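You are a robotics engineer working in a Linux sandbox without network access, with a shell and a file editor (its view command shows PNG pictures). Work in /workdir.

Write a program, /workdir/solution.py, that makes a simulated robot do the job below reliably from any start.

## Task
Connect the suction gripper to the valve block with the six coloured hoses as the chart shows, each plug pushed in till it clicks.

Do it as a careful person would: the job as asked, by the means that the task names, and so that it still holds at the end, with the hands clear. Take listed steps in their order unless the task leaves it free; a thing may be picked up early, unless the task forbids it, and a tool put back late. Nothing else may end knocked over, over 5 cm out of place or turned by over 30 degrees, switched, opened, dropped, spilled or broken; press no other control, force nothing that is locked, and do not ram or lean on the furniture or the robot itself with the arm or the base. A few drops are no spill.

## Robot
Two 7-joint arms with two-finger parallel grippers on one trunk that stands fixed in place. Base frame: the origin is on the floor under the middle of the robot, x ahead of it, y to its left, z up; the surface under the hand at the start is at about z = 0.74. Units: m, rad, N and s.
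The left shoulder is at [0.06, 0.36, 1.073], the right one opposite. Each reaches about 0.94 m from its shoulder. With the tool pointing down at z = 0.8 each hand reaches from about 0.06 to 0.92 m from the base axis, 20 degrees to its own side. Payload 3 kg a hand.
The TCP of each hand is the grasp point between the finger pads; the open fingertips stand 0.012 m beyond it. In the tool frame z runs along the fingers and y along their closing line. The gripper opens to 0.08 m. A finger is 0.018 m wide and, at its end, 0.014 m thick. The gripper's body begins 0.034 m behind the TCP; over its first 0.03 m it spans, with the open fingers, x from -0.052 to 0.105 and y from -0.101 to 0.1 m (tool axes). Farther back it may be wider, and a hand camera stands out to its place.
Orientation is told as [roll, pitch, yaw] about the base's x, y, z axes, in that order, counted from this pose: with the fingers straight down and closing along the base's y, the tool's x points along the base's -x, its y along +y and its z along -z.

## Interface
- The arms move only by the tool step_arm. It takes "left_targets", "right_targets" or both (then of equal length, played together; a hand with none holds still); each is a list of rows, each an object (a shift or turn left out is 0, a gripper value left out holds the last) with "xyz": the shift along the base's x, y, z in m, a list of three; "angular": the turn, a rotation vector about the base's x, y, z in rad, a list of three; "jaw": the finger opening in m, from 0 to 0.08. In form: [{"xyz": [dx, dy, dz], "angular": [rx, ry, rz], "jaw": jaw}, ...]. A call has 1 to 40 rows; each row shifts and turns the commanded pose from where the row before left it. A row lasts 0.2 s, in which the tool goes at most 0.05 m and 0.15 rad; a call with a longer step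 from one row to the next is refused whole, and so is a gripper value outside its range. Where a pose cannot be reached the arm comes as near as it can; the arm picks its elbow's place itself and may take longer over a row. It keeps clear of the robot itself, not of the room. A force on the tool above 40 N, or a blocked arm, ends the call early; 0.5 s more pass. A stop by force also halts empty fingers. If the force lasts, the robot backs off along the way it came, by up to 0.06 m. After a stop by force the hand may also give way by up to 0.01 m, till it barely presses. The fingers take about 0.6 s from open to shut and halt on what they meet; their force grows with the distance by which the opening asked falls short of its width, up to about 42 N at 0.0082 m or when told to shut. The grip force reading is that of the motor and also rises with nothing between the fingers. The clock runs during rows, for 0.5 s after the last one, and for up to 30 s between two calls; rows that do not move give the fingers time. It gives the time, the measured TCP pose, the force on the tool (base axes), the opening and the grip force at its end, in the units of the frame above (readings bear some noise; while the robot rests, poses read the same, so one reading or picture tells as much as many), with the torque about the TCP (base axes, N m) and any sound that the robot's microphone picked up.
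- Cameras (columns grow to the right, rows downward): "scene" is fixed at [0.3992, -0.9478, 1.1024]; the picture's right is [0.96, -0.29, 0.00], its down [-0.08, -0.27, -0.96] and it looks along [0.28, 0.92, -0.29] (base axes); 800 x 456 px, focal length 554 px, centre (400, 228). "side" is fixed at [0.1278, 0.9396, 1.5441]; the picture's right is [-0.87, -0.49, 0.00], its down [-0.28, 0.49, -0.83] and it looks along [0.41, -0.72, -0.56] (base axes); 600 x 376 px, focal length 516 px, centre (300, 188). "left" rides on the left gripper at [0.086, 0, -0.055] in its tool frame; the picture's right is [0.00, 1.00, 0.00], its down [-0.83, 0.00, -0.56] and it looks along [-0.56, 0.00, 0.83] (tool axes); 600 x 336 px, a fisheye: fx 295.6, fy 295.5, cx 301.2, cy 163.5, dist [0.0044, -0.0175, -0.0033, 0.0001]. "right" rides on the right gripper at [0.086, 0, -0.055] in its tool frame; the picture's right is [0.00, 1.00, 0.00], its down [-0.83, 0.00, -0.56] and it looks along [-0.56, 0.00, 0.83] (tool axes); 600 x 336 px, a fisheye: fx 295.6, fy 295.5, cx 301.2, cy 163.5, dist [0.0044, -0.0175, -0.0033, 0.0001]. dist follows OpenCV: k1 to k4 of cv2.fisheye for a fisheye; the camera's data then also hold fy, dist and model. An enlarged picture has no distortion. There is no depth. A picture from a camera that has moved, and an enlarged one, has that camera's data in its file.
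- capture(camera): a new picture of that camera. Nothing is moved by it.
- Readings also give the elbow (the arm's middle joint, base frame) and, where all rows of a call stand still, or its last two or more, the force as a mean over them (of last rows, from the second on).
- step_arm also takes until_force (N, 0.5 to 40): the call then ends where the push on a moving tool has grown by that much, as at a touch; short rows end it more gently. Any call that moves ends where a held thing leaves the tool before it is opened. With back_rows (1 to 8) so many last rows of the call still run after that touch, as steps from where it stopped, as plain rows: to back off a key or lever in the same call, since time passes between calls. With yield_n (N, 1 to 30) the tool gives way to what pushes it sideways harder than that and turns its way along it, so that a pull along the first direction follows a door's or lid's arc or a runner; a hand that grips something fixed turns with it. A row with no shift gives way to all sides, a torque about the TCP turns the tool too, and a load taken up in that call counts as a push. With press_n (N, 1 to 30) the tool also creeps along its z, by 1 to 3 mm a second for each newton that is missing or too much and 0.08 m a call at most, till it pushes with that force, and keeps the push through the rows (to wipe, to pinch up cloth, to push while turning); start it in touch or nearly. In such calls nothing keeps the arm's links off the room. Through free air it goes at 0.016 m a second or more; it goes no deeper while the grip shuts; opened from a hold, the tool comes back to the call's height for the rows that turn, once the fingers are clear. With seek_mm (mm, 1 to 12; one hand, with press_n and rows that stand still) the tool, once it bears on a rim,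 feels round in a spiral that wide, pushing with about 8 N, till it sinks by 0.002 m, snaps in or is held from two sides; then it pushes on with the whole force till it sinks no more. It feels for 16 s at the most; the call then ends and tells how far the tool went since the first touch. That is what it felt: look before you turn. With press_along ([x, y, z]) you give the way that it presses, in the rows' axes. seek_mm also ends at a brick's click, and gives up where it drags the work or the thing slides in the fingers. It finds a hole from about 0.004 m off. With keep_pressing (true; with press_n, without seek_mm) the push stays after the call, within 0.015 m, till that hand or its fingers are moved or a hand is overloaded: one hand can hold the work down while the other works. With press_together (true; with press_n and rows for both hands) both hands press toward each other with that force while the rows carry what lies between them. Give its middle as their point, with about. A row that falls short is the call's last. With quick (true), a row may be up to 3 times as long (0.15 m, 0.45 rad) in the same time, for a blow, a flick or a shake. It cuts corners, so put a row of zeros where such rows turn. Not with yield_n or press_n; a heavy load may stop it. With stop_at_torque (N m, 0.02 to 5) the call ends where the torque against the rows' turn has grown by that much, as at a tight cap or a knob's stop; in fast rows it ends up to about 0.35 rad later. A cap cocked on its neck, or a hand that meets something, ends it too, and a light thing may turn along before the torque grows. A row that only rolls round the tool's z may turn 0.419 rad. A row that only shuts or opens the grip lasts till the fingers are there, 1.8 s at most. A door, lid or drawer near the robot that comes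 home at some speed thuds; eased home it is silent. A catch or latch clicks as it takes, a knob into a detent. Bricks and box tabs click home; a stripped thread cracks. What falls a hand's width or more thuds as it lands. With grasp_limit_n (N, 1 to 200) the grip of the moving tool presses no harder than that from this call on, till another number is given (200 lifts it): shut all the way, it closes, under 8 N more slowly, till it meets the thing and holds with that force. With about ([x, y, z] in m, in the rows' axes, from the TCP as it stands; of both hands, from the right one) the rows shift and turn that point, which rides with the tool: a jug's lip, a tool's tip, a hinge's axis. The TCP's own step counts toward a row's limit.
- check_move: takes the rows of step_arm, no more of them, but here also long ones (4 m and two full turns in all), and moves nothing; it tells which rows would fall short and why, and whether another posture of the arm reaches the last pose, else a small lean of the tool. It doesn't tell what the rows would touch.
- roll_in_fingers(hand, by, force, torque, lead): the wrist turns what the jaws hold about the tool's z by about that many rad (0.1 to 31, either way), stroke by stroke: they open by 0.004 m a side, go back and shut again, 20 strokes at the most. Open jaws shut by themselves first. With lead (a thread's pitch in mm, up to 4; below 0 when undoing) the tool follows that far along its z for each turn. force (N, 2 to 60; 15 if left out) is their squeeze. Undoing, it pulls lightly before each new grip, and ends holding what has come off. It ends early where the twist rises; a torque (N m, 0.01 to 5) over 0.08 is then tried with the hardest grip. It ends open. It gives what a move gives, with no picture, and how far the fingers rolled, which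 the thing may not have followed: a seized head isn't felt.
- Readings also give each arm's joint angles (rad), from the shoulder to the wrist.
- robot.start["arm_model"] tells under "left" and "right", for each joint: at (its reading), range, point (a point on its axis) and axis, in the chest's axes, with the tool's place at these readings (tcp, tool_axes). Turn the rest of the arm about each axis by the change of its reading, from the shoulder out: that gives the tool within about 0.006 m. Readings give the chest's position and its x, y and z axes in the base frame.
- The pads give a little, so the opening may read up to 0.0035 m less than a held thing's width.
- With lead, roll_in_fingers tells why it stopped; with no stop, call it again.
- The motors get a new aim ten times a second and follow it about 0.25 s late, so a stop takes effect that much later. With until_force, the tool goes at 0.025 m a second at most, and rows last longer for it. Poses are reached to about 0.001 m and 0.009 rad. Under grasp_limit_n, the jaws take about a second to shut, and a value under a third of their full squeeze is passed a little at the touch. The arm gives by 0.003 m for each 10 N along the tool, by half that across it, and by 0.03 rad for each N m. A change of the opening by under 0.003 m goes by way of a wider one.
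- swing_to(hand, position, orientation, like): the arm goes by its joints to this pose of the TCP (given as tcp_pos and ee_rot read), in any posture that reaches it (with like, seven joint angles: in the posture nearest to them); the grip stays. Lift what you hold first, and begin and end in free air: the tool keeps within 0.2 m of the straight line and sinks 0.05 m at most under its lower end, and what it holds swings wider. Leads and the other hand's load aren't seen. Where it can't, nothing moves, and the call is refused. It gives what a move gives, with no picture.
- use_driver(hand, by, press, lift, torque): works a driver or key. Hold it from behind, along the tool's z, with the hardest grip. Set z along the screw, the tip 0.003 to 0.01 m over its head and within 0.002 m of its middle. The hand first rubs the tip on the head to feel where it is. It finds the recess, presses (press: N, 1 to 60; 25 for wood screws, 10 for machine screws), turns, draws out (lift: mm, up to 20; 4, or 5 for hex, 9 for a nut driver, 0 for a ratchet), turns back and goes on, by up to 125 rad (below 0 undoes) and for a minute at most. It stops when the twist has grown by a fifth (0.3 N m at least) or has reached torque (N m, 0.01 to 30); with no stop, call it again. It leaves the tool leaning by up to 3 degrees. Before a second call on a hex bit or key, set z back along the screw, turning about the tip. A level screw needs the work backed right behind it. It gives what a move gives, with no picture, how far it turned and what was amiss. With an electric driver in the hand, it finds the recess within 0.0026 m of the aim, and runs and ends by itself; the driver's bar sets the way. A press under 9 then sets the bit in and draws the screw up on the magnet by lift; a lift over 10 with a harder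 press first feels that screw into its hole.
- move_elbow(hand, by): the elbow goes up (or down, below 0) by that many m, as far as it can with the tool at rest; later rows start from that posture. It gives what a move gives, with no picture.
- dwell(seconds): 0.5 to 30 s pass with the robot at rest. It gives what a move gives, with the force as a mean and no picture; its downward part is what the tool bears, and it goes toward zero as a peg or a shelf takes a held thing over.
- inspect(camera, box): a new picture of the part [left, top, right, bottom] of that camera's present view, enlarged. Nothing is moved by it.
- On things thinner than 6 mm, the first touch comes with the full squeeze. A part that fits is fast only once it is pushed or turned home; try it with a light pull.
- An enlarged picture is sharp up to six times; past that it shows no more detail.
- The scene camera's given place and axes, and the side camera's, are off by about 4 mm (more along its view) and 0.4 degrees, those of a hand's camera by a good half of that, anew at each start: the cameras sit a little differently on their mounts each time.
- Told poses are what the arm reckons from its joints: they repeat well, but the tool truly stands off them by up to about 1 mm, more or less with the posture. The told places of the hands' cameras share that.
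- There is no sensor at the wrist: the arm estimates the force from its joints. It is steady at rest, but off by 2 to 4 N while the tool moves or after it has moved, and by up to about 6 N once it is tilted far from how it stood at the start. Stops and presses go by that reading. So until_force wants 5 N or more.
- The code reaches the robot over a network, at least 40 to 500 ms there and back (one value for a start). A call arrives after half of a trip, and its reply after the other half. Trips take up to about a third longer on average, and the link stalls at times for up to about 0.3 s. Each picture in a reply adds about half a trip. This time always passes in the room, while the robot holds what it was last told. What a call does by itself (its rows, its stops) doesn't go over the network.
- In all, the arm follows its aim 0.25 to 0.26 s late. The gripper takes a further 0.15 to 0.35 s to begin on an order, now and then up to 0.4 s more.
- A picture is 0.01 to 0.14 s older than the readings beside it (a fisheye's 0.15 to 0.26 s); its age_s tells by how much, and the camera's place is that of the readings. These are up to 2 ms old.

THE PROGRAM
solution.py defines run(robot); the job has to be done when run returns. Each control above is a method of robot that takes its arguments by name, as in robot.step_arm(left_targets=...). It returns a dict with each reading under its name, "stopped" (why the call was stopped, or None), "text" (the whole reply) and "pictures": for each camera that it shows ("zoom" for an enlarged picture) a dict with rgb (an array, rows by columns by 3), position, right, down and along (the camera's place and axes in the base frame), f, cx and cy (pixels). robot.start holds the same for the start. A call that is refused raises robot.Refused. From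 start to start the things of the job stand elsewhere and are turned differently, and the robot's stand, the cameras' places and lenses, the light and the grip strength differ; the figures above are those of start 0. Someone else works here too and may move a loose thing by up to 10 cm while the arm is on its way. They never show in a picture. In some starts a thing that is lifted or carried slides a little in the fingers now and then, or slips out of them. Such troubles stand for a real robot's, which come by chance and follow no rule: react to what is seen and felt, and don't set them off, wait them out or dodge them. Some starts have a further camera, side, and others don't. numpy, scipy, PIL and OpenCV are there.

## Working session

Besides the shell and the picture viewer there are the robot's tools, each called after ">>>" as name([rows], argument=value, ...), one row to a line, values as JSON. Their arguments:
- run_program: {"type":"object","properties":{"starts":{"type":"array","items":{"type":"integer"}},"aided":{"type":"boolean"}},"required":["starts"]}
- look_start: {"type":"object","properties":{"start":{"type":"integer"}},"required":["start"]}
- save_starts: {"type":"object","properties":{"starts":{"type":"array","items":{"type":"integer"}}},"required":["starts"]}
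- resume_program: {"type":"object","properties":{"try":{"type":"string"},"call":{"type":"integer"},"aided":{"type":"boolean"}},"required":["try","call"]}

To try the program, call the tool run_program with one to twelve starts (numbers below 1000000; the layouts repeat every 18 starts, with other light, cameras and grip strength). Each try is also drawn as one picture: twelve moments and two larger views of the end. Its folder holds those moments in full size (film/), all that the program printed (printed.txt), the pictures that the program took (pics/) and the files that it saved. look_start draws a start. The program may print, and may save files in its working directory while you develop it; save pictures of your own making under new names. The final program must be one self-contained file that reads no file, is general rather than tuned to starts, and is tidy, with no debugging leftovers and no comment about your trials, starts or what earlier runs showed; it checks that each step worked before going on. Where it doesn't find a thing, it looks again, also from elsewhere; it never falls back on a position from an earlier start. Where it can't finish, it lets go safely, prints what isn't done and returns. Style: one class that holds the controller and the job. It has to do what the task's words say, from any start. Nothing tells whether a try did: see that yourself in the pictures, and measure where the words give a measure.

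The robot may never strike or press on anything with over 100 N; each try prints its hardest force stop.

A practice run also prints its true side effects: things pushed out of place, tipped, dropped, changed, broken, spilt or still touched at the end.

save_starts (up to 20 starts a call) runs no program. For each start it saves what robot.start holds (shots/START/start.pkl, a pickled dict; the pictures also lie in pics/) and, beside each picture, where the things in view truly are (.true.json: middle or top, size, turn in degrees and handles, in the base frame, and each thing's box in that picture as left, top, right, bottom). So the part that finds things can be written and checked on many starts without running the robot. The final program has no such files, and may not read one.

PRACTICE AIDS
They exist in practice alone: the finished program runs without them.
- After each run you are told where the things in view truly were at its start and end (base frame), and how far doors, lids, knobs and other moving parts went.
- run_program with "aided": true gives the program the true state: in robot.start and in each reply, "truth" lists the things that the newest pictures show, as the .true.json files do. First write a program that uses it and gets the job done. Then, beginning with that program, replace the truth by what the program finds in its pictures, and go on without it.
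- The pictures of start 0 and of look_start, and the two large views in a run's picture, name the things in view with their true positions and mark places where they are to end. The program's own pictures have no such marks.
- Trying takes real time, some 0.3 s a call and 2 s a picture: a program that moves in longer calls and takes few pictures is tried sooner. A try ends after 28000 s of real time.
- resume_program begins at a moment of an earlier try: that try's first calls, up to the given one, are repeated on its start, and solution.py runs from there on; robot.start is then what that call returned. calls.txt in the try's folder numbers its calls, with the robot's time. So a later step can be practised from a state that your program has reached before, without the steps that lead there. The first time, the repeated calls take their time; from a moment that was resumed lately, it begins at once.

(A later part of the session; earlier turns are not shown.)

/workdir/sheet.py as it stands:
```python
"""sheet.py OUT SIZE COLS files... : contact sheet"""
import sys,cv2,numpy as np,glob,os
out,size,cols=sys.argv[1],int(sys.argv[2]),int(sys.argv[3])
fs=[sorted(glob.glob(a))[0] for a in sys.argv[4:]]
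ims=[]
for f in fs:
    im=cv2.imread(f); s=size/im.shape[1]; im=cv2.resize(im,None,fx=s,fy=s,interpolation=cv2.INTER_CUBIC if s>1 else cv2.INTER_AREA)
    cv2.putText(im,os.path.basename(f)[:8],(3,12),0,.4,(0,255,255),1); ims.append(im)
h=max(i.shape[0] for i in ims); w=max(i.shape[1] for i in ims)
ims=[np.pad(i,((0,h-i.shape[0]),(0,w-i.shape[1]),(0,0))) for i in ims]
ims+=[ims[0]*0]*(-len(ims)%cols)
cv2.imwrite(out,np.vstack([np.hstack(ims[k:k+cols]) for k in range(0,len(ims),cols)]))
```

View /workdir/v/a.png

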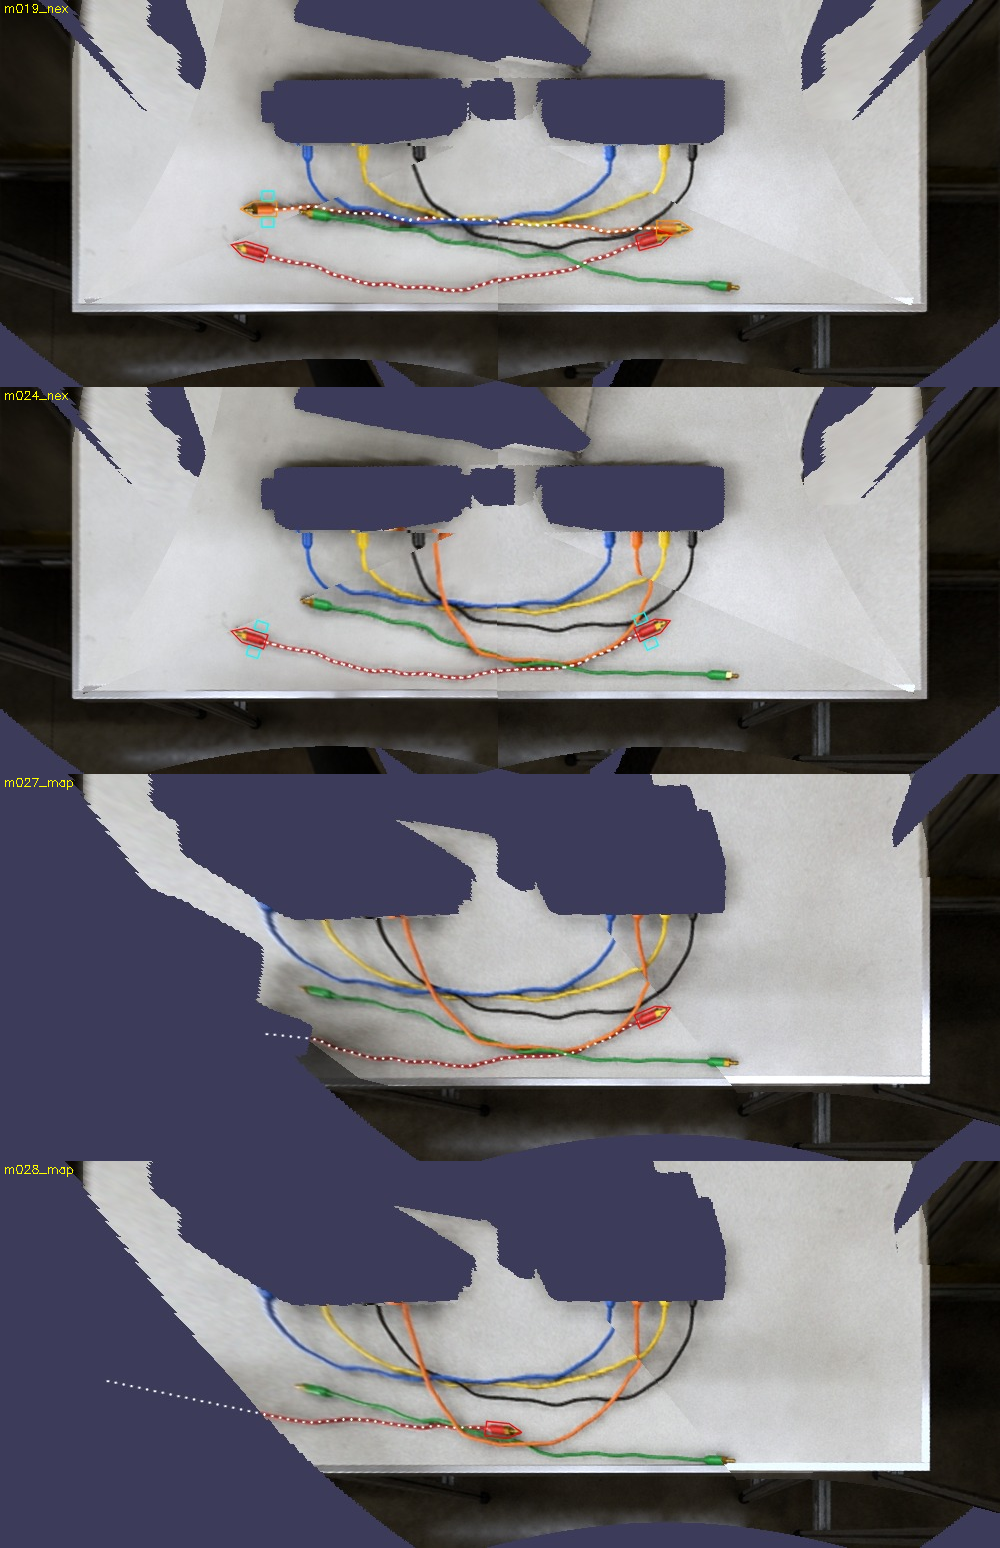

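```bash
cd /workdir && python sheet.py v/b.png 1000 1 runs/025_start326/m001*.jpg runs/025_start326/m005*.jpg runs/025_start326/m009*.jpg runs/025_start326/m012*.jpg
```

```text
(no output)
```

View /workdir/v/b.png

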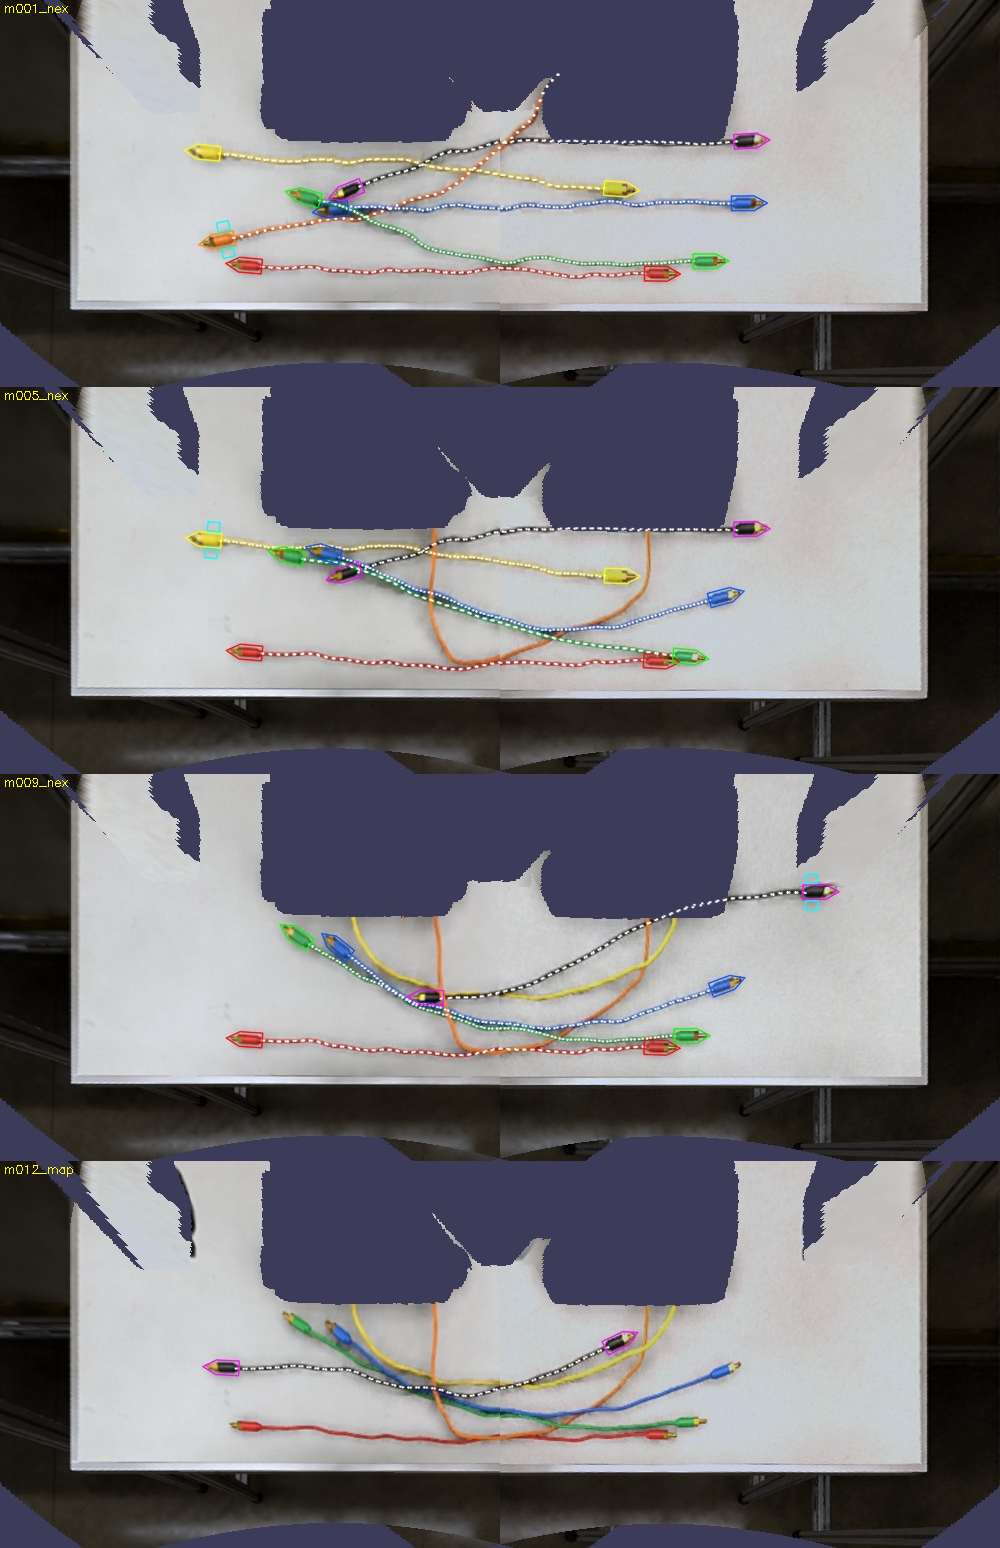

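```bash
cd /workdir && for s in 325 344 601; do echo "== $s"; W=150 ./hl 025 $s | grep -v "drawing\|went since" | cut -c1-150; done
```

```text
== 325
19 NEXT blue call 15 m001
19 take r: blue plug [.674 -.497 .756 -1.538 -.5] jaw=.025 c=1.93 > rp d=-.014 c=1.73 1.6 m002
39 laying r: ([.653, -.604, .773, -1.571, 0. ,])
58 take r: blue READY [.652 -.584 .755 -1.571 .26] c=.00 > rR c=.00 1.5 m004
91 RELAY [([.65, -.75, .9]), ([.65, -.75, 1.24]), ([.61, -.68, 1.39]), ([.61, -.03, 1.39]), ([.61, -.04, 1.31]), ([.61, -.17, 1.2]), ([.61, -.33, 1.05
141 take l: blue plug [.58 -.057 .756 -1.478 0.] c=1.98 > lp d=-.014 c=2.03 1.54 m011
156 laying l: ([.633, .364, .777, -1.571, 0. ,]), r: ([.633, -.218, .82 , -1.571, .26 ,])
178 take l: blue READY [.629 .353 .755 1.211 .26] c=.00 > lR c=.00 1.4 m013 | IN l | IN r
230 NEXT black call 102 m014
230 take r: black READY [.707 -.536 .754 -1.522 .15] c=.00 > rR c=.00 1.52 m015
266 RELAY [([.7 , -.75, .9]), ([.7 , -.75, 1.24]), ([.61, -.68, 1.39]), ([.61, -.05, 1.39]), ([.61, -.06, 1.31]), ([.61, -.19, 1.2]), ([.61, -.35, 1.0
297 take l: black plug [.629 .022 .756 -1.257 0.] d=-.014 c=2.03 > lp d=-.014 c=2.03 1.52 m020
312 laying l: ([.633, .364, .778, -1.571, 0. ,]), r: ([.633, -.218, .82 , -1.571, .26 ,])
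334 take l: black READY [.627 .355 .755 1.305 .26] c=.00 > lR c=.00 1.2 m022 | IN l | IN r
385 NEXT yellow call 163 m023
385 take r: yellow plug [.764 -.524 .756 -1.403 -.5] c=1.93 > rp c=1.78 1.47 m024
404 laying r: ([.673, -.541, .775, -1.571, -.2 ,])
422 take r: yellow READY [.671 -.542 .755 -1.667 .26] c=.00 > rR c=.00 1.45 m026
439 take l: yellow hose [.706 -.12 .754 1.551 -.2] d=.185 jaw=.017 c=3.37 > lh d=.179 c=3.32 m027
454 laying l: ([.633, .19 , .774, 1.451, -.2 ,]), r: ([.633, -.213, .82 , -1.571, .26 ,])
496 RELAY [([.63, -.75, .9]), ([.63, -.75, 1.24]), ([.59, -.68, 1.39]), ([.59, .09, 1.39]), ([.59, .08, 1.31]), ([.59, -.05, 1.2]), ([.59, -.21, 1.05]
529 take l: yellow READY [.586 .134 .755 1.522 .26] c=.00 > lR c=.00 1.08 m033 | IN l | IN r
585 NEXT orange call 240 m034
585 take l: orange READY [.664 .263 .755 1.52 .26] c=.00, r: orange SHALLOW [.638 -.337 .757 -1.57 .1] c=.30 > lR c=.00 1.46 m035
602 close r None 1.54 m036
622 take r: orange SHALLOW [.638 -.304 .757 -1.604 .1] c=.30
630 close r None 1.44 m039
635 take r: orange SHALLOW [.638 -.305 .757 -1.603 .1] c=1.80
643 close r None 1.44 m041
643 RELAY [([.66, .45, .9]), ([.66, .45, 1.24]), ([.63, .38, 1.39]), ([.63, -.06, 1.39]), ([.63, -.04, 1.31]), ([.63, .09, 1.2]), ([.63, .25, 1.05]), 
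676 take r: orange SHALLOW [.583 -.109 .757 -1.812 .1] c=.30 > rS c=.30 1.48 m043 | IN r
741 NEXT green call 294 m044
741 take r: green READY [.616 -.485 .755 -1.531 .26] c=.00 > rR c=.00 1.46 m045
763 take l: green SHALLOW [.567 .031 .757 1.661 .1] c=.30 > lS c=.30 1.46 m047 | IN l | IN r
814 NEXT red call 326 m048
814 take l: red READY [.539 .121 .755 1.685 .26] c=.00, r: red READY [.56 -.479 .755 -1.529 .26] c=.00 > lR c=.00 1.45 m049 > rR c=.00 1.51 m050 | IN 
869 check_ports
874 plugs_shown blue: 1.0, red: 1.0, yellow: 1.0, green: 1.0, black: 1.0, orange: 1.0
874 plugs_shown blue: 1.0, red: .97, yellow: 1.0, green: 1.0, black: 1.0, orange: 1.0
878 END wall 2167
== 344
18 NEXT black call 15 m001
18 take r: black plug [.763 -.441 .754 1.632 .2] d=-.014 c=1.83 > rp d=-.014 c=1.73 1.16 m002
37 laying r: ([.635, -.504, .773, 1.571, 0. ,])
56 take r: black READY [.633 -.484 .755 -1.549 .26] c=.00 > rR c=.00 1.5 m004
78 take l: black SHALLOW [.684 -.073 .757 1.501 .1] c=.30 > lS c=.30 1.15 m006
102 MISSED l .016
111 take l: black hose [.625 -.12 .752 -1.088 0.] d=.042 jaw=.017 c=1.97 > lh d=.042 c=1.97 m008
127 laying l: ([.675, .308, .773, -1.571, 0. ,]), r: ([.655, -.222, .82 , -1.571, .26 ,])
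149 take l: black READY [.678 .35 .755 1.59 .26] c=.00 > lR c=.00 1.32 m010 | IN l | IN r
203 NEXT orange call 91 m011
203 take l: orange READY [.624 .333 .755 1.725 .26] c=.00 > lR c=.00 1.47 m012
243 RELAY [([.64, .55, .9]), ([.64, .55, 1.24]), ([.64, .48, 1.39]), ([.64, 0. , 1.39]), ([.64, .02, 1.31]), ([.64, .15, 1.2]), ([.64, .31, 1.05]), ([
282 take r: orange SHALLOW [.638 -.007 .757 -1.672 .1] c=.30 > rS c=.30 1.43 m019 | IN r
339 NEXT yellow call 146 m020
339 take l: yellow plug [.766 .342 .759 1.048 -.5] d=-.014 c=2.28 > lp d=-.014 c=1.98 1.54 m021
357 laying l: ([.635, .344, .777, 1.571, -.5 ,])
376 take l: yellow READY [.636 .313 .755 1.662 .26] c=.00 > lR c=.00 1.21 m023
398 take r: yellow READY [.682 -.08 .755 -1.585 .26] jaw=.023 c=.10 > rS c=.30 1.52 m025 | IN r | IN l
450 NEXT green call 193 m026
450 take r: green READY [.581 -.346 .755 -1.583 .26] c=.00 > rR c=.00 1.5 m027
489 RELAY [([.61, -.65, .9]), ([.61, -.65, 1.24]), ([.6 , -.58, 1.39]), ([.6 , -.13, 1.39]), ([.6 , -.14, 1.31]), ([.6 , -.27, 1.2]), ([.6 , -.43, 1.0
519 take l: green hose [.526 -.176 .752 .845 0.] d=.083 jaw=.017 c=2.35 > lh d=.077 c=2.46 m033
535 laying l: ([.635, .292, .773, 1.571, 0. ,]), r: ([.635, -.205, .82 , -1.571, .26 ,])
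558 take l: green READY [.63 .38 .755 1.683 .26] c=.00 > lR c=.00 1.36 m035 | IN l | IN r
611 NEXT blue call 257 m036
611 take l: blue READY [.617 .133 .755 1.462 .26] c=.00, r: blue READY [.672 -.448 .755 -1.745 .26] c=.00 > lR c=.00 1.45 m037 > rR c=.00 1.49 m038 | 
674 NEXT red call 286 m039
674 take l: red READY [.574 .318 .755 1.56 .26] c=.00, r: red READY [.563 -.28 .755 -1.628 .26] c=.00 > lR c=.00 1.49 m040 > rR c=.00 1.52 m041 | IN l
731 check_ports
736 plugs_shown blue: 1.0, red: .98, yellow: 1.0, green: 1.0, black: 1.0, orange: 1.0
736 plugs_shown blue: 1.0, red: .99, yellow: 1.0, green: 1.0, black: 1.0, orange: 1.0
740 END wall 1963
== 601
35 NEXT black call 21 m001
35 take r: black plug [.818 -.358 .756 -1.512 -.5] c=1.93
[right hand out of reach, approached as far as the arm can: row 11 (row 11: the arm is stretched; short by .003 m and .052 rad)]
43 !! take a move ended early (it fell short)
43 Trying again: a move ended early (it fell short).
49 take r: black plug [.817 -.379 .756 -1.516 -.5] d=-.014 c=1.98 > rp d=-.014 c=1.83 1.54 m003
68 laying r: ([.684, -.475, .774, -1.571, -.2 ,])
89 take r: black READY [.684 -.449 .755 -1.626 .26] c=.00 > rR c=.00 1.51 m005
113 take l: black plug [.779 -.003 .759 1.422 -.5] d=-.014 c=2.28 > lp c=2.23 1.56 m007
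130 laying l: ([.684, .47 , .78 , 1.691, -.5 ,]), r: ([.684, -.09 , .82 , -1.571, .26 ,])
150 take l: black READY [.679 .47 .755 1.988 .26] c=.00 > lR c=.00 1.43 m009 | IN l | IN r
221 NEXT yellow call 92 m010
221 take l: yellow plug [.756 .341 .756 1.706 -.5] d=-.014 c=1.98 > lp d=-.014 c=1.83 1.56 m011
246 laying l: ([.724, .413, .775, 1.571, -.2 ,])
268 take l: yellow READY [.724 .386 .755 1.58 .26] c=.00 > lR c=.00 1.4 m013
291 take r: yellow SHALLOW [.772 -.047 .757 -1.489 .1] c=.30 > rR c=.00 1.51 m015 | IN l | IN r
361 NEXT blue call 147 m016
361 take r: blue READY [.68 -.366 .755 -1.56 .26] c=.00, l: blue SHALLOW [.704 .231 .757 1.629 .1] c=.30 > rR c=.00 1.49 m017 > lS c=.30 1.5 m018 | IN
444 NEXT green call 182 m019
444 take l: green READY [.649 .212 .755 1.67 .26] c=.00 > lR c=.00 1.43 m020
476 take r: green READY [.709 -.306 .755 -1.399 .26] c=.00 > rR c=.00 1.46 m022 | IN l | IN r
544 NEXT red call 222 m023
544 take l: red READY [.588 .37 .755 1.59 .26] c=.00 > lR c=.00 1.48 m024
575 take r: red READY [.598 -.127 .755 -1.596 .26] c=.00 > rS c=.30 1.5 m026 | IN r
669 NEXT orange call 268 m027
669 take l: orange hose [.683 .349 .752 1.605 0.] d=.048 jaw=.017 c=2.03 > lh d=.053 c=2.08 m028
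687 laying l: ([.684, .345, .773, 1.571, 0. ,])
706 take l: orange READY [.684 .372 .755 1.495 .26] c=.00, r: orange READY [.595 -.218 .755 -1.7 .26] c=.00 > lR c=.00 1.48 m030 > rR c=.00 1.47 m031 
767 check_ports
772 plugs_shown blue: 1.0, red: 1.0, yellow: 1.0, green: 1.0, black: 1.0, orange: 1.0
772 plugs_shown blue: 1.0, red: 1.0, yellow: 1.0, green: 1.0, black: .99, orange: 1.0
777 END wall 1645
```

>>> run_program(starts=[363,365,366,367,368,370,371,372,373,375,376,377])

```text
start 363: the program ran to its end; ended at 596 s after 273 calls; force stops 0; side effects: none; picture: runs/026_start363/film.png
truly, at the start (base frame, m): blue hose middle [0.697, -0.139, 0.744]; blue hose plug middle [0.721, 0.162, 0.747], turned 157.0 degrees; blue hose plug middle [0.718, -0.448, 0.747], turned 178.0 degrees; red hose middle [0.542, 0.088, 0.743]; red hose plug middle [0.55, 0.399, 0.747], turned 179.0 degrees; red hose plug middle [0.525, -0.223, 0.747], turned 173.0 degrees; yellow hose middle [0.722, 0.074, 0.745]; yellow hose plug middle [0.738, 0.384, 0.747], turned -178.0 degrees; yellow hose plug middle [0.641, -0.22, 0.747], turned 150.0 degrees; green hose middle [0.566, 0.001, 0.743]; green hose plug middle [0.592, 0.311, 0.747], turned 175.0 degrees; green hose plug middle [0.538, -0.309, 0.747], turned 172.0 degrees; black hose middle [0.666, -0.07, 0.743]; black hose plug middle [0.662, 0.241, 0.747], turned 179.0 degrees; black hose plug middle [0.676, -0.382, 0.747], turned -179.0 degrees; orange hose middle [0.662, -0.01, 0.748]
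truly, at the end (base frame, m): blue hose middle [0.671, 0.004, 0.763]; blue hose plug middle [0.764, 0.249, 0.776], turned -89.0 degrees; blue hose plug middle [0.764, -0.236, 0.776], turned 89.0 degrees; red hose middle [0.629, 0.019, 0.758]; red hose plug middle [0.764, 0.212, 0.776], turned 90.0 degrees; red hose plug middle [0.764, -0.16, 0.776], turned -90.0 degrees; yellow hose middle [0.664, -0.07, 0.756]; yellow hose plug middle [0.764, 0.173, 0.776], turned 92.0 degrees; yellow hose plug middle [0.763, -0.312, 0.776], turned -92.0 degrees; green hose middle [0.621, -0.032, 0.757]; green hose plug middle [0.764, 0.135, 0.776], turned 91.0 degrees; green hose plug middle [0.764, -0.198, 0.776], turned -90.0 degrees; black hose middle [0.663, -0.126, 0.762]; black hose plug middle [0.764, 0.097, 0.776], turned 85.0 degrees; black hose plug middle [0.764, -0.35, 0.776], turned 93.0 degrees; orange hose middle [0.644, -0.078, 0.754]
All six hoses are connected.
clock 595.5 wall 1437

start 365: the program ran to its end; ended at 505 s after 238 calls; force stops 0; side effects: none; picture: runs/026_start365/film.png
truly, at the start (base frame, m): blue hose middle [0.657, -0.072, 0.744]; blue hose plug middle [0.594, 0.229, 0.747], turned -160.0 degrees; blue hose plug middle [0.658, -0.381, 0.747], turned 179.0 degrees; red hose middle [0.556, -0.057, 0.743]; red hose plug middle [0.557, 0.255, 0.747], turned 180.0 degrees; red hose plug middle [0.555, -0.368, 0.747], turned 180.0 degrees; yellow hose middle [0.69, 0.098, 0.743]; yellow hose plug middle [0.655, 0.406, 0.747], turned -176.0 degrees; yellow hose plug middle [0.701, -0.212, 0.747], turned -177.0 degrees; green hose middle [0.603, -0.12, 0.743]; green hose plug middle [0.591, 0.192, 0.747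], turned -175.0 degrees; green hose plug middle [0.614, -0.431, 0.747], turned -178.0 degrees; black hose middle [0.719, -0.052, 0.743]; black hose plug middle [0.729, 0.26, 0.747], turned 178.0 degrees; black hose plug middle [0.709, -0.363, 0.747], turned 178.0 degrees; orange hose middle [0.664, 0.061, 0.744]
truly, at the end (base frame, m): blue hose middle [0.668, 0.009, 0.757]; blue hose plug middle [0.764, 0.249, 0.776], turned 91.0 degrees; blue hose plug middle [0.764, -0.236, 0.776], turned -91.0 degrees; red hose middle [0.628, 0.026, 0.756]; red hose plug middle [0.764, 0.212, 0.776], turned 90.0 degrees; red hose plug middle [0.764, -0.16, 0.776], turned -91.0 degrees; yellow hose middle [0.666, -0.064, 0.756]; yellow hose plug middle [0.764, 0.174, 0.776], turned 90.0 degrees; yellow hose plug middle [0.764, -0.312, 0.776], turned -92.0 degrees; green hose middle [0.621, -0.031, 0.756]; green hose plug middle [0.764, 0.136, 0.776], turned 90.0 degrees; green hose plug middle [0.764, -0.198, 0.776], turned -90.0 degrees; black hose middle [0.658, -0.131, 0.753]; black hose plug middle [0.764, 0.098, 0.776], turned 90.0 degrees; black hose plug middle [0.764, -0.35, 0.776], turned -90.0 degrees; orange hose middle [0.622, -0.104, 0.754]
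All six hoses are connected.
clock 504.8 wall 1139

start 366: the program ran to its end; ended at 622 s after 274 calls; force stops 1, the hardest at 40 N; side effects: none; picture: runs/026_start366/film.png
truly, at the start (base frame, m): blue hose middle [0.67, -0.083, 0.743]; blue hose plug middle [0.662, 0.229, 0.747], turned -178.0 degrees; blue hose plug middle [0.679, -0.394, 0.747], turned -178.0 degrees; red hose middle [0.573, 0.052, 0.743]; red hose plug middle [0.593, 0.362, 0.747], turned 177.0 degrees; red hose plug middle [0.55, -0.259, 0.747], turned 176.0 degrees; yellow hose middle [0.742, 0.033, 0.744]; yellow hose plug middle [0.778, 0.342, 0.747], turned -7.0 degrees; yellow hose plug middle [0.702, -0.276, 0.747], turned -8.0 degrees; green hose middle [0.605, -0.151, 0.744]; green hose plug middle [0.556, 0.155, 0.747], turned -163.0 degrees; green hose plug middle [0.636, -0.461, 0.747], turned -175.0 degrees; black hose middle [0.733, 0.007, 0.744]; black hose plug middle [0.728, 0.315, 0.747], turned 171.0 degrees; black hose plug middle [0.722, -0.299, 0.747], turned 165.0 degrees; orange hose middle [0.614, -0.068, 0.744]
truly, at the end (base frame, m): blue hose middle [0.67, 0.009, 0.753]; blue hose plug middle [0.764, 0.25, 0.775], turned 90.0 degrees; blue hose plug middle [0.764, -0.236, 0.775], turned -91.0 degrees; red hose middle [0.628, 0.026, 0.756]; red hose plug middle [0.764, 0.212, 0.776], turned 90.0 degrees; red hose plug middle [0.764, -0.16, 0.775], turned -90.0 degrees; yellow hose middle [0.667, -0.071, 0.755]; yellow hose plug middle [0.764, 0.173, 0.776], turned -88.0 degrees; yellow hose plug middle [0.764, -0.312, 0.776], turned 89.0 degrees; green hose middle [0.621, -0.031, 0.756]; green hose plug middle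 [0.764, 0.136, 0.776], turned 90.0 degrees; green hose plug middle [0.764, -0.198, 0.776], turned -90.0 degrees; black hose middle [0.652, -0.125, 0.754]; black hose plug middle [0.764, 0.097, 0.776], turned 91.0 degrees; black hose plug middle [0.764, -0.35, 0.776], turned -91.0 degrees; orange hose middle [0.621, -0.107, 0.755]
All six hoses are connected.
clock 622.2 wall 1362

start 367: the program ran to its end; ended at 515 s after 250 calls; force stops 0; side effects: none; picture: runs/026_start367/film.png
truly, at the start (base frame, m): blue hose middle [0.699, -0.066, 0.744]; blue hose plug middle [0.705, 0.245, 0.747], turned -177.0 degrees; blue hose plug middle [0.682, -0.375, 0.747], turned -175.0 degrees; red hose middle [0.598, 0.072, 0.743]; red hose plug middle [0.587, 0.384, 0.747], turned -178.0 degrees; red hose plug middle [0.609, -0.239, 0.747], turned -179.0 degrees; yellow hose middle [0.777, 0.066, 0.743]; yellow hose plug middle [0.755, 0.377, 0.747], turned -176.0 degrees; yellow hose plug middle [0.798, -0.244, 0.747], turned -176.0 degrees; green hose middle [0.686, -0.081, 0.743]; green hose plug middle [0.648, 0.227, 0.747], turned -174.0 degrees; green hose plug middle [0.721, -0.39, 0.747], turned -174.0 degrees; black hose middle [0.802, -0.05, 0.743]; black hose plug middle [0.786, 0.261, 0.747], turned -177.0 degrees; black hose plug middle [0.818, -0.361, 0.747], turned -177.0 degrees; orange hose middle [0.669, 0.076, 0.744]
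truly, at the end (base frame, m): blue hose middle [0.718, 0.058, 0.758]; blue hose plug middle [0.814, 0.299, 0.776], turned 91.0 degrees; blue hose plug middle [0.814, -0.186, 0.776], turned -90.0 degrees; red hose middle [0.678, 0.075, 0.757]; red hose plug middle [0.814, 0.262, 0.776], turned 90.0 degrees; red hose plug middle [0.814, -0.111, 0.776], turned -89.0 degrees; yellow hose middle [0.719, -0.019, 0.754]; yellow hose plug middle [0.814, 0.223, 0.776], turned 91.0 degrees; yellow hose plug middle [0.814, -0.262, 0.776], turned -90.0 degrees; green hose middle [0.673, 0.006, 0.755]; green hose plug middle [0.814, 0.186, 0.776], turned 90.0 degrees; green hose plug middle [0.814, -0.148, 0.776], turned -90.0 degrees; black hose middle [0.7, -0.076, 0.754]; black hose plug middle [0.814, 0.147, 0.776], turned 91.0 degrees; black hose plug middle [0.814, -0.3, 0.776], turned -91.0 degrees; orange hose middle [0.675, -0.044, 0.756]
All six hoses are connected.
clock 514.5 wall 1200

start 368: the program ran to its end; ended at 474 s after 205 calls; force stops 0; side effects: none; picture: runs/026_start368/film.png
truly, at the start (base frame, m): blue hose middle [0.671, -0.086, 0.743]; blue hose plug middle [0.662, 0.225, 0.747], turned -178.0 degrees; blue hose plug middle [0.68, -0.397, 0.747], turned -178.0 degrees; red hose middle [0.557, -0.001, 0.743]; red hose plug middle [0.557, 0.311, 0.747], turned 180.0 degrees; red hose plug middle [0.557, -0.312, 0.747], turned 180.0 degrees; yellow hose middle [0.719, 0.073, 0.743]; yellow hose plug middle [0.753, 0.383, 0.747], turned 177.0 degrees; yellow hose plug middle [0.688, -0.236, 0.747], turned 177.0 degrees; green hose middle [0.602, -0.105, 0.743]; green hose plug middle [0.603, 0.206, 0.747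], turned -178.0 degrees; green hose plug middle [0.596, -0.417, 0.747], turned 179.0 degrees; black hose middle [0.738, 0.044, 0.744]; black hose plug middle [0.703, 0.349, 0.747], turned 178.0 degrees; black hose plug middle [0.751, -0.262, 0.747], turned 172.0 degrees; orange hose middle [0.625, -0.026, 0.743]
truly, at the end (base frame, m): blue hose middle [0.67, 0.009, 0.754]; blue hose plug middle [0.764, 0.25, 0.776], turned 90.0 degrees; blue hose plug middle [0.764, -0.236, 0.776], turned -90.0 degrees; red hose middle [0.628, 0.026, 0.756]; red hose plug middle [0.764, 0.212, 0.776], turned 90.0 degrees; red hose plug middle [0.764, -0.16, 0.776], turned -90.0 degrees; yellow hose middle [0.668, -0.069, 0.755]; yellow hose plug middle [0.764, 0.173, 0.776], turned 91.0 degrees; yellow hose plug middle [0.764, -0.312, 0.776], turned -91.0 degrees; green hose middle [0.621, -0.031, 0.756]; green hose plug middle [0.764, 0.136, 0.776], turned 90.0 degrees; green hose plug middle [0.764, -0.198, 0.776], turned -90.0 degrees; black hose middle [0.65, -0.125, 0.755]; black hose plug middle [0.764, 0.097, 0.776], turned 91.0 degrees; black hose plug middle [0.764, -0.35, 0.776], turned -90.0 degrees; orange hose middle [0.622, -0.107, 0.754]
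All six hoses are connected.
clock 474.3 wall 1080

start 370: the program ran to its end; ended at 457 s after 210 calls; force stops 0; side effects: none; picture: runs/026_start370/film.png
truly, at the start (base frame, m): blue hose middle [0.752, 0.008, 0.743]; blue hose plug middle [0.758, 0.319, 0.747], turned 179.0 degrees; blue hose plug middle [0.747, -0.304, 0.747], turned 179.0 degrees; red hose middle [0.607, 0.068, 0.744]; red hose plug middle [0.645, 0.377, 0.747], turned 172.0 degrees; red hose plug middle [0.548, -0.237, 0.747], turned 166.0 degrees; yellow hose middle [0.688, 0.01, 0.743]; yellow hose plug middle [0.698, 0.322, 0.747], turned 178.0 degrees; yellow hose plug middle [0.679, -0.301, 0.747], turned 178.0 degrees; green hose middle [0.577, -0.049, 0.743]; green hose plug middle [0.588, 0.249, 0.747], turned 157.0 degrees; green hose plug middle [0.578, -0.349, 0.747], turned 163.0 degrees; black hose middle [0.708, -0.121, 0.743]; black hose plug middle [0.717, 0.19, 0.747], turned 178.0 degrees; black hose plug middle [0.699, -0.432, 0.747], turned 178.0 degrees; orange hose middle [0.643, -0.026, 0.743]
truly, at the end (base frame, m): blue hose middle [0.668, 0.008, 0.756]; blue hose plug middle [0.764, 0.249, 0.776], turned 91.0 degrees; blue hose plug middle [0.764, -0.236, 0.776], turned -92.0 degrees; red hose middle [0.629, 0.028, 0.756]; red hose plug middle [0.764, 0.212, 0.776], turned 90.0 degrees; red hose plug middle [0.764, -0.16, 0.776], turned -91.0 degrees; yellow hose middle [0.671, -0.065, 0.757]; yellow hose plug middle [0.764, 0.173, 0.776], turned 91.0 degrees; yellow hose plug middle [0.763, -0.312, 0.775], turned -90.0 degrees; green hose middle [0.621, -0.029, 0.757]; green hose plug middle [0.764, 0.136, 0.776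], turned 90.0 degrees; green hose plug middle [0.763, -0.198, 0.775], turned -91.0 degrees; black hose middle [0.651, -0.129, 0.753]; black hose plug middle [0.764, 0.097, 0.776], turned 91.0 degrees; black hose plug middle [0.763, -0.35, 0.776], turned -91.0 degrees; orange hose middle [0.621, -0.106, 0.754]
All six hoses are connected.
clock 456.8 wall 1103

start 371: the program ran to its end; ended at 694 s after 279 calls; force stops 0; side effects: none; picture: runs/026_start371/film.png
truly, at the start (base frame, m): blue hose middle [0.639, -0.1, 0.743]; blue hose plug middle [0.652, 0.21, 0.747], turned -174.0 degrees; blue hose plug middle [0.632, -0.41, 0.747], turned -177.0 degrees; red hose middle [0.59, 0.077, 0.743]; red hose plug middle [0.617, 0.387, 0.747], turned 175.0 degrees; red hose plug middle [0.566, -0.232, 0.747], turned -180.0 degrees; yellow hose middle [0.746, 0.077, 0.744]; yellow hose plug middle [0.797, 0.384, 0.747], turned 167.0 degrees; yellow hose plug middle [0.695, -0.231, 0.747], turned 172.0 degrees; green hose middle [0.636, -0.085, 0.744]; green hose plug middle [0.614, 0.224, 0.747], turned 179.0 degrees; green hose plug middle [0.694, -0.39, 0.747], turned -166.0 degrees; black hose middle [0.729, -0.094, 0.743]; black hose plug middle [0.71, 0.217, 0.747], turned -176.0 degrees; black hose plug middle [0.748, -0.405, 0.747], turned -176.0 degrees; orange hose middle [0.577, 0.029, 0.744]
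truly, at the end (base frame, m): blue hose middle [0.662, 0.003, 0.757]; blue hose plug middle [0.764, 0.249, 0.776], turned 92.0 degrees; blue hose plug middle [0.764, -0.236, 0.776], turned -92.0 degrees; red hose middle [0.628, 0.026, 0.756]; red hose plug middle [0.764, 0.212, 0.776], turned 90.0 degrees; red hose plug middle [0.764, -0.16, 0.775], turned -90.0 degrees; yellow hose middle [0.665, -0.068, 0.756]; yellow hose plug middle [0.764, 0.174, 0.776], turned 91.0 degrees; yellow hose plug middle [0.763, -0.311, 0.776], turned -91.0 degrees; green hose middle [0.638, -0.017, 0.754]; green hose plug middle [0.764, 0.136, 0.776], turned 90.0 degrees; green hose plug middle [0.764, -0.198, 0.776], turned -91.0 degrees; black hose middle [0.652, -0.125, 0.752]; black hose plug middle [0.764, 0.098, 0.776], turned 90.0 degrees; black hose plug middle [0.764, -0.35, 0.776], turned -90.0 degrees; orange hose middle [0.643, -0.089, 0.758]
All six hoses are connected.
clock 694.1 wall 1433

start 372: the program ran to its end; ended at 478 s after 212 calls; force stops 0; side effects: none; picture: runs/026_start372/film.png
truly, at the start (base frame, m): blue hose middle [0.76, 0.018, 0.743]; blue hose plug middle [0.743, 0.329, 0.747], turned -173.0 degrees; blue hose plug middle [0.758, -0.294, 0.747], turned 179.0 degrees; red hose middle [0.601, -0.037, 0.744]; red hose plug middle [0.659, 0.269, 0.747], turned 172.0 degrees; red hose plug middle [0.543, -0.342, 0.747], turned 170.0 degrees; yellow hose middle [0.701, 0.003, 0.743]; yellow hose plug middle [0.716, 0.315, 0.747], turned 177.0 degrees; yellow hose plug middle [0.686, -0.308, 0.747], turned 177.0 degrees; green hose middle [0.631, -0.125, 0.743]; green hose plug middle [0.586, 0.182, 0.747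], turned -169.0 degrees; green hose plug middle [0.648, -0.436, 0.747], turned -177.0 degrees; black hose middle [0.738, -0.062, 0.743]; black hose plug middle [0.729, 0.25, 0.747], turned -178.0 degrees; black hose plug middle [0.746, -0.373, 0.747], turned -178.0 degrees; orange hose middle [0.661, 0.034, 0.744]
truly, at the end (base frame, m): blue hose middle [0.671, 0.007, 0.754]; blue hose plug middle [0.764, 0.25, 0.776], turned 91.0 degrees; blue hose plug middle [0.764, -0.236, 0.776], turned -90.0 degrees; red hose middle [0.629, 0.028, 0.756]; red hose plug middle [0.764, 0.212, 0.776], turned 90.0 degrees; red hose plug middle [0.764, -0.16, 0.776], turned -90.0 degrees; yellow hose middle [0.67, -0.068, 0.756]; yellow hose plug middle [0.763, 0.174, 0.775], turned 91.0 degrees; yellow hose plug middle [0.764, -0.312, 0.776], turned -90.0 degrees; green hose middle [0.621, -0.03, 0.757]; green hose plug middle [0.764, 0.136, 0.775], turned 91.0 degrees; green hose plug middle [0.764, -0.198, 0.776], turned -90.0 degrees; black hose middle [0.651, -0.129, 0.756]; black hose plug middle [0.764, 0.098, 0.776], turned -89.0 degrees; black hose plug middle [0.764, -0.35, 0.776], turned 90.0 degrees; orange hose middle [0.624, -0.099, 0.755]
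All six hoses are connected.
clock 477.9 wall 1086

start 373: the program ran to its end; ended at 495 s after 215 calls; force stops 0; side effects: none; picture: runs/026_start373/film.png
truly, at the start (base frame, m): blue hose middle [0.668, -0.103, 0.743]; blue hose plug middle [0.666, 0.208, 0.747], turned -180.0 degrees; blue hose plug middle [0.67, -0.415, 0.747], turned -180.0 degrees; red hose middle [0.556, -0.005, 0.743]; red hose plug middle [0.561, 0.306, 0.747], turned 179.0 degrees; red hose plug middle [0.551, -0.317, 0.747], turned 179.0 degrees; yellow hose middle [0.692, -0.022, 0.743]; yellow hose plug middle [0.698, 0.289, 0.747], turned 179.0 degrees; yellow hose plug middle [0.686, -0.334, 0.747], turned 179.0 degrees; green hose middle [0.577, -0.125, 0.743]; green hose plug middle [0.598, 0.186, 0.747], turned 176.0 degrees; green hose plug middle [0.556, -0.436, 0.747], turned 176.0 degrees; black hose middle [0.714, -0.105, 0.743]; black hose plug middle [0.723, 0.207, 0.747], turned 178.0 degrees; black hose plug middle [0.705, -0.416, 0.747], turned 178.0 degrees; orange hose middle [0.537, 0.058, 0.743]
truly, at the end (base frame, m): blue hose middle [0.67, 0.009, 0.754]; blue hose plug middle [0.764, 0.25, 0.776], turned 91.0 degrees; blue hose plug middle [0.764, -0.236, 0.776], turned -90.0 degrees; red hose middle [0.628, 0.026, 0.757]; red hose plug middle [0.764, 0.212, 0.776], turned 91.0 degrees; red hose plug middle [0.764, -0.16, 0.775], turned -90.0 degrees; yellow hose middle [0.668, -0.069, 0.755]; yellow hose plug middle [0.764, 0.174, 0.776], turned 91.0 degrees; yellow hose plug middle [0.764, -0.312, 0.776], turned -91.0 degrees; green hose middle [0.621, -0.031, 0.754]; green hose plug middle [0.764, 0.136, 0.776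], turned 90.0 degrees; green hose plug middle [0.764, -0.198, 0.776], turned -90.0 degrees; black hose middle [0.651, -0.125, 0.755]; black hose plug middle [0.764, 0.098, 0.776], turned 91.0 degrees; black hose plug middle [0.764, -0.35, 0.776], turned -90.0 degrees; orange hose middle [0.621, -0.109, 0.755]
All six hoses are connected.
clock 494.8 wall 1129

start 375: the program ran to its end; ended at 484 s after 210 calls; force stops 0; side effects: none; picture: runs/026_start375/film.png
truly, at the start (base frame, m): blue hose middle [0.633, -0.103, 0.743]; blue hose plug middle [0.631, 0.209, 0.747], turned -178.0 degrees; blue hose plug middle [0.629, -0.414, 0.747], turned -179.0 degrees; red hose middle [0.551, -0.083, 0.743]; red hose plug middle [0.551, 0.229, 0.747], turned -180.0 degrees; red hose plug middle [0.552, -0.394, 0.747], turned -180.0 degrees; yellow hose middle [0.702, 0.014, 0.743]; yellow hose plug middle [0.716, 0.322, 0.747], turned 166.0 degrees; yellow hose plug middle [0.699, -0.296, 0.747], turned 178.0 degrees; green hose middle [0.58, -0.009, 0.743]; green hose plug middle [0.566, 0.303, 0.747], turned -177.0 degrees; green hose plug middle [0.595, -0.32, 0.747], turned -177.0 degrees; black hose middle [0.694, -0.095, 0.744]; black hose plug middle [0.736, 0.211, 0.747], turned 167.0 degrees; black hose plug middle [0.682, -0.406, 0.747], turned 178.0 degrees; orange hose middle [0.656, -0.036, 0.743]
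truly, at the end (base frame, m): blue hose middle [0.665, 0.003, 0.757]; blue hose plug middle [0.764, 0.249, 0.776], turned 91.0 degrees; blue hose plug middle [0.764, -0.236, 0.776], turned -91.0 degrees; red hose middle [0.628, 0.024, 0.757]; red hose plug middle [0.764, 0.212, 0.776], turned 90.0 degrees; red hose plug middle [0.764, -0.16, 0.775], turned -90.0 degrees; yellow hose middle [0.67, -0.069, 0.753]; yellow hose plug middle [0.764, 0.173, 0.776], turned 91.0 degrees; yellow hose plug middle [0.764, -0.312, 0.776], turned -90.0 degrees; green hose middle [0.622, -0.031, 0.755]; green hose plug middle [0.764, 0.136, 0.776], turned 90.0 degrees; green hose plug middle [0.764, -0.198, 0.775], turned -90.0 degrees; black hose middle [0.651, -0.125, 0.754]; black hose plug middle [0.764, 0.097, 0.776], turned 91.0 degrees; black hose plug middle [0.764, -0.35, 0.776], turned -90.0 degrees; orange hose middle [0.641, -0.077, 0.755]
All six hoses are connected.
clock 484.1 wall 1102

start 376: the program ran to its end; ended at 722 s after 286 calls; force stops 0; side effects: none; picture: runs/026_start376/film.png
truly, at the start (base frame, m): blue hose middle [0.752, 0.029, 0.743]; blue hose plug middle [0.736, 0.34, 0.747], turned -177.0 degrees; blue hose plug middle [0.768, -0.282, 0.747], turned -177.0 degrees; red hose middle [0.555, 0.089, 0.743]; red hose plug middle [0.561, 0.4, 0.747], turned 179.0 degrees; red hose plug middle [0.549, -0.222, 0.747], turned 179.0 degrees; yellow hose middle [0.7, 0.027, 0.743]; yellow hose plug middle [0.697, 0.338, 0.747], turned -179.0 degrees; yellow hose plug middle [0.703, -0.285, 0.747], turned -179.0 degrees; green hose middle [0.566, -0.056, 0.743]; green hose plug middle [0.575, 0.255, 0.747],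 turned 178.0 degrees; green hose plug middle [0.558, -0.367, 0.747], turned 178.0 degrees; black hose middle [0.733, -0.063, 0.743]; black hose plug middle [0.709, 0.248, 0.747], turned -176.0 degrees; black hose plug middle [0.758, -0.374, 0.747], turned -176.0 degrees; orange hose middle [0.632, -0.069, 0.743]
truly, at the end (base frame, m): blue hose middle [0.672, 0.007, 0.754]; blue hose plug middle [0.764, 0.25, 0.776], turned 91.0 degrees; blue hose plug middle [0.764, -0.236, 0.776], turned -91.0 degrees; red hose middle [0.628, 0.025, 0.756]; red hose plug middle [0.764, 0.212, 0.776], turned 91.0 degrees; red hose plug middle [0.764, -0.16, 0.775], turned -90.0 degrees; yellow hose middle [0.671, -0.069, 0.755]; yellow hose plug middle [0.764, 0.174, 0.776], turned 91.0 degrees; yellow hose plug middle [0.764, -0.312, 0.776], turned -90.0 degrees; green hose middle [0.621, -0.031, 0.756]; green hose plug middle [0.764, 0.136, 0.776], turned 91.0 degrees; green hose plug middle [0.764, -0.198, 0.776], turned -90.0 degrees; black hose middle [0.651, -0.137, 0.757]; black hose plug middle [0.764, 0.098, 0.776], turned -87.0 degrees; black hose plug middle [0.764, -0.35, 0.776], turned 88.0 degrees; orange hose middle [0.621, -0.11, 0.755]
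All six hoses are connected.
clock 721.9 wall 1622

start 377: the program ran to its end; ended at 557 s after 256 calls; force stops 0; side effects: none; picture: runs/026_start377/film.png
truly, at the start (base frame, m): blue hose middle [0.726, -0.157, 0.746]; blue hose plug middle [0.539, 0.044, 0.747], turned -104.0 degrees; blue hose plug middle [0.771, -0.45, 0.747], turned -178.0 degrees; red hose middle [0.61, 0.049, 0.744]; red hose plug middle [0.67, 0.353, 0.747], turned 176.0 degrees; red hose plug middle [0.559, -0.256, 0.747], turned 179.0 degrees; yellow hose middle [0.718, 0.087, 0.745]; yellow hose plug middle [0.76, 0.396, 0.747], turned -5.0 degrees; yellow hose plug middle [0.669, -0.22, 0.747], turned -8.0 degrees; green hose middle [0.59, -0.062, 0.743]; green hose plug middle [0.575, 0.246, 0.747], turned 175.0 degrees; green hose plug middle [0.578, -0.364, 0.747], turned 158.0 degrees; black hose middle [0.726, -0.014, 0.743]; black hose plug middle [0.72, 0.295, 0.747], turned 176.0 degrees; black hose plug middle [0.74, -0.323, 0.747], turned 175.0 degrees; orange hose middle [0.627, -0.009, 0.745]
truly, at the end (base frame, m): blue hose middle [0.669, 0.002, 0.755]; blue hose plug middle [0.764, 0.249, 0.776], turned 91.0 degrees; blue hose plug middle [0.764, -0.236, 0.776], turned -91.0 degrees; red hose middle [0.628, 0.025, 0.755]; red hose plug middle [0.764, 0.212, 0.776], turned 90.0 degrees; red hose plug middle [0.764, -0.16, 0.776], turned -90.0 degrees; yellow hose middle [0.668, -0.069, 0.757]; yellow hose plug middle [0.764, 0.173, 0.776], turned -89.0 degrees; yellow hose plug middle [0.764, -0.312, 0.776], turned 90.0 degrees; green hose middle [0.62, -0.036, 0.757]; green hose plug middle [0.764, 0.136, 0.775], turned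 90.0 degrees; green hose plug middle [0.764, -0.198, 0.775], turned -90.0 degrees; black hose middle [0.662, -0.117, 0.755]; black hose plug middle [0.764, 0.098, 0.776], turned 90.0 degrees; black hose plug middle [0.763, -0.35, 0.775], turned -90.0 degrees; orange hose middle [0.622, -0.101, 0.756]
All six hoses are connected.
clock 557.2 wall 1238
```

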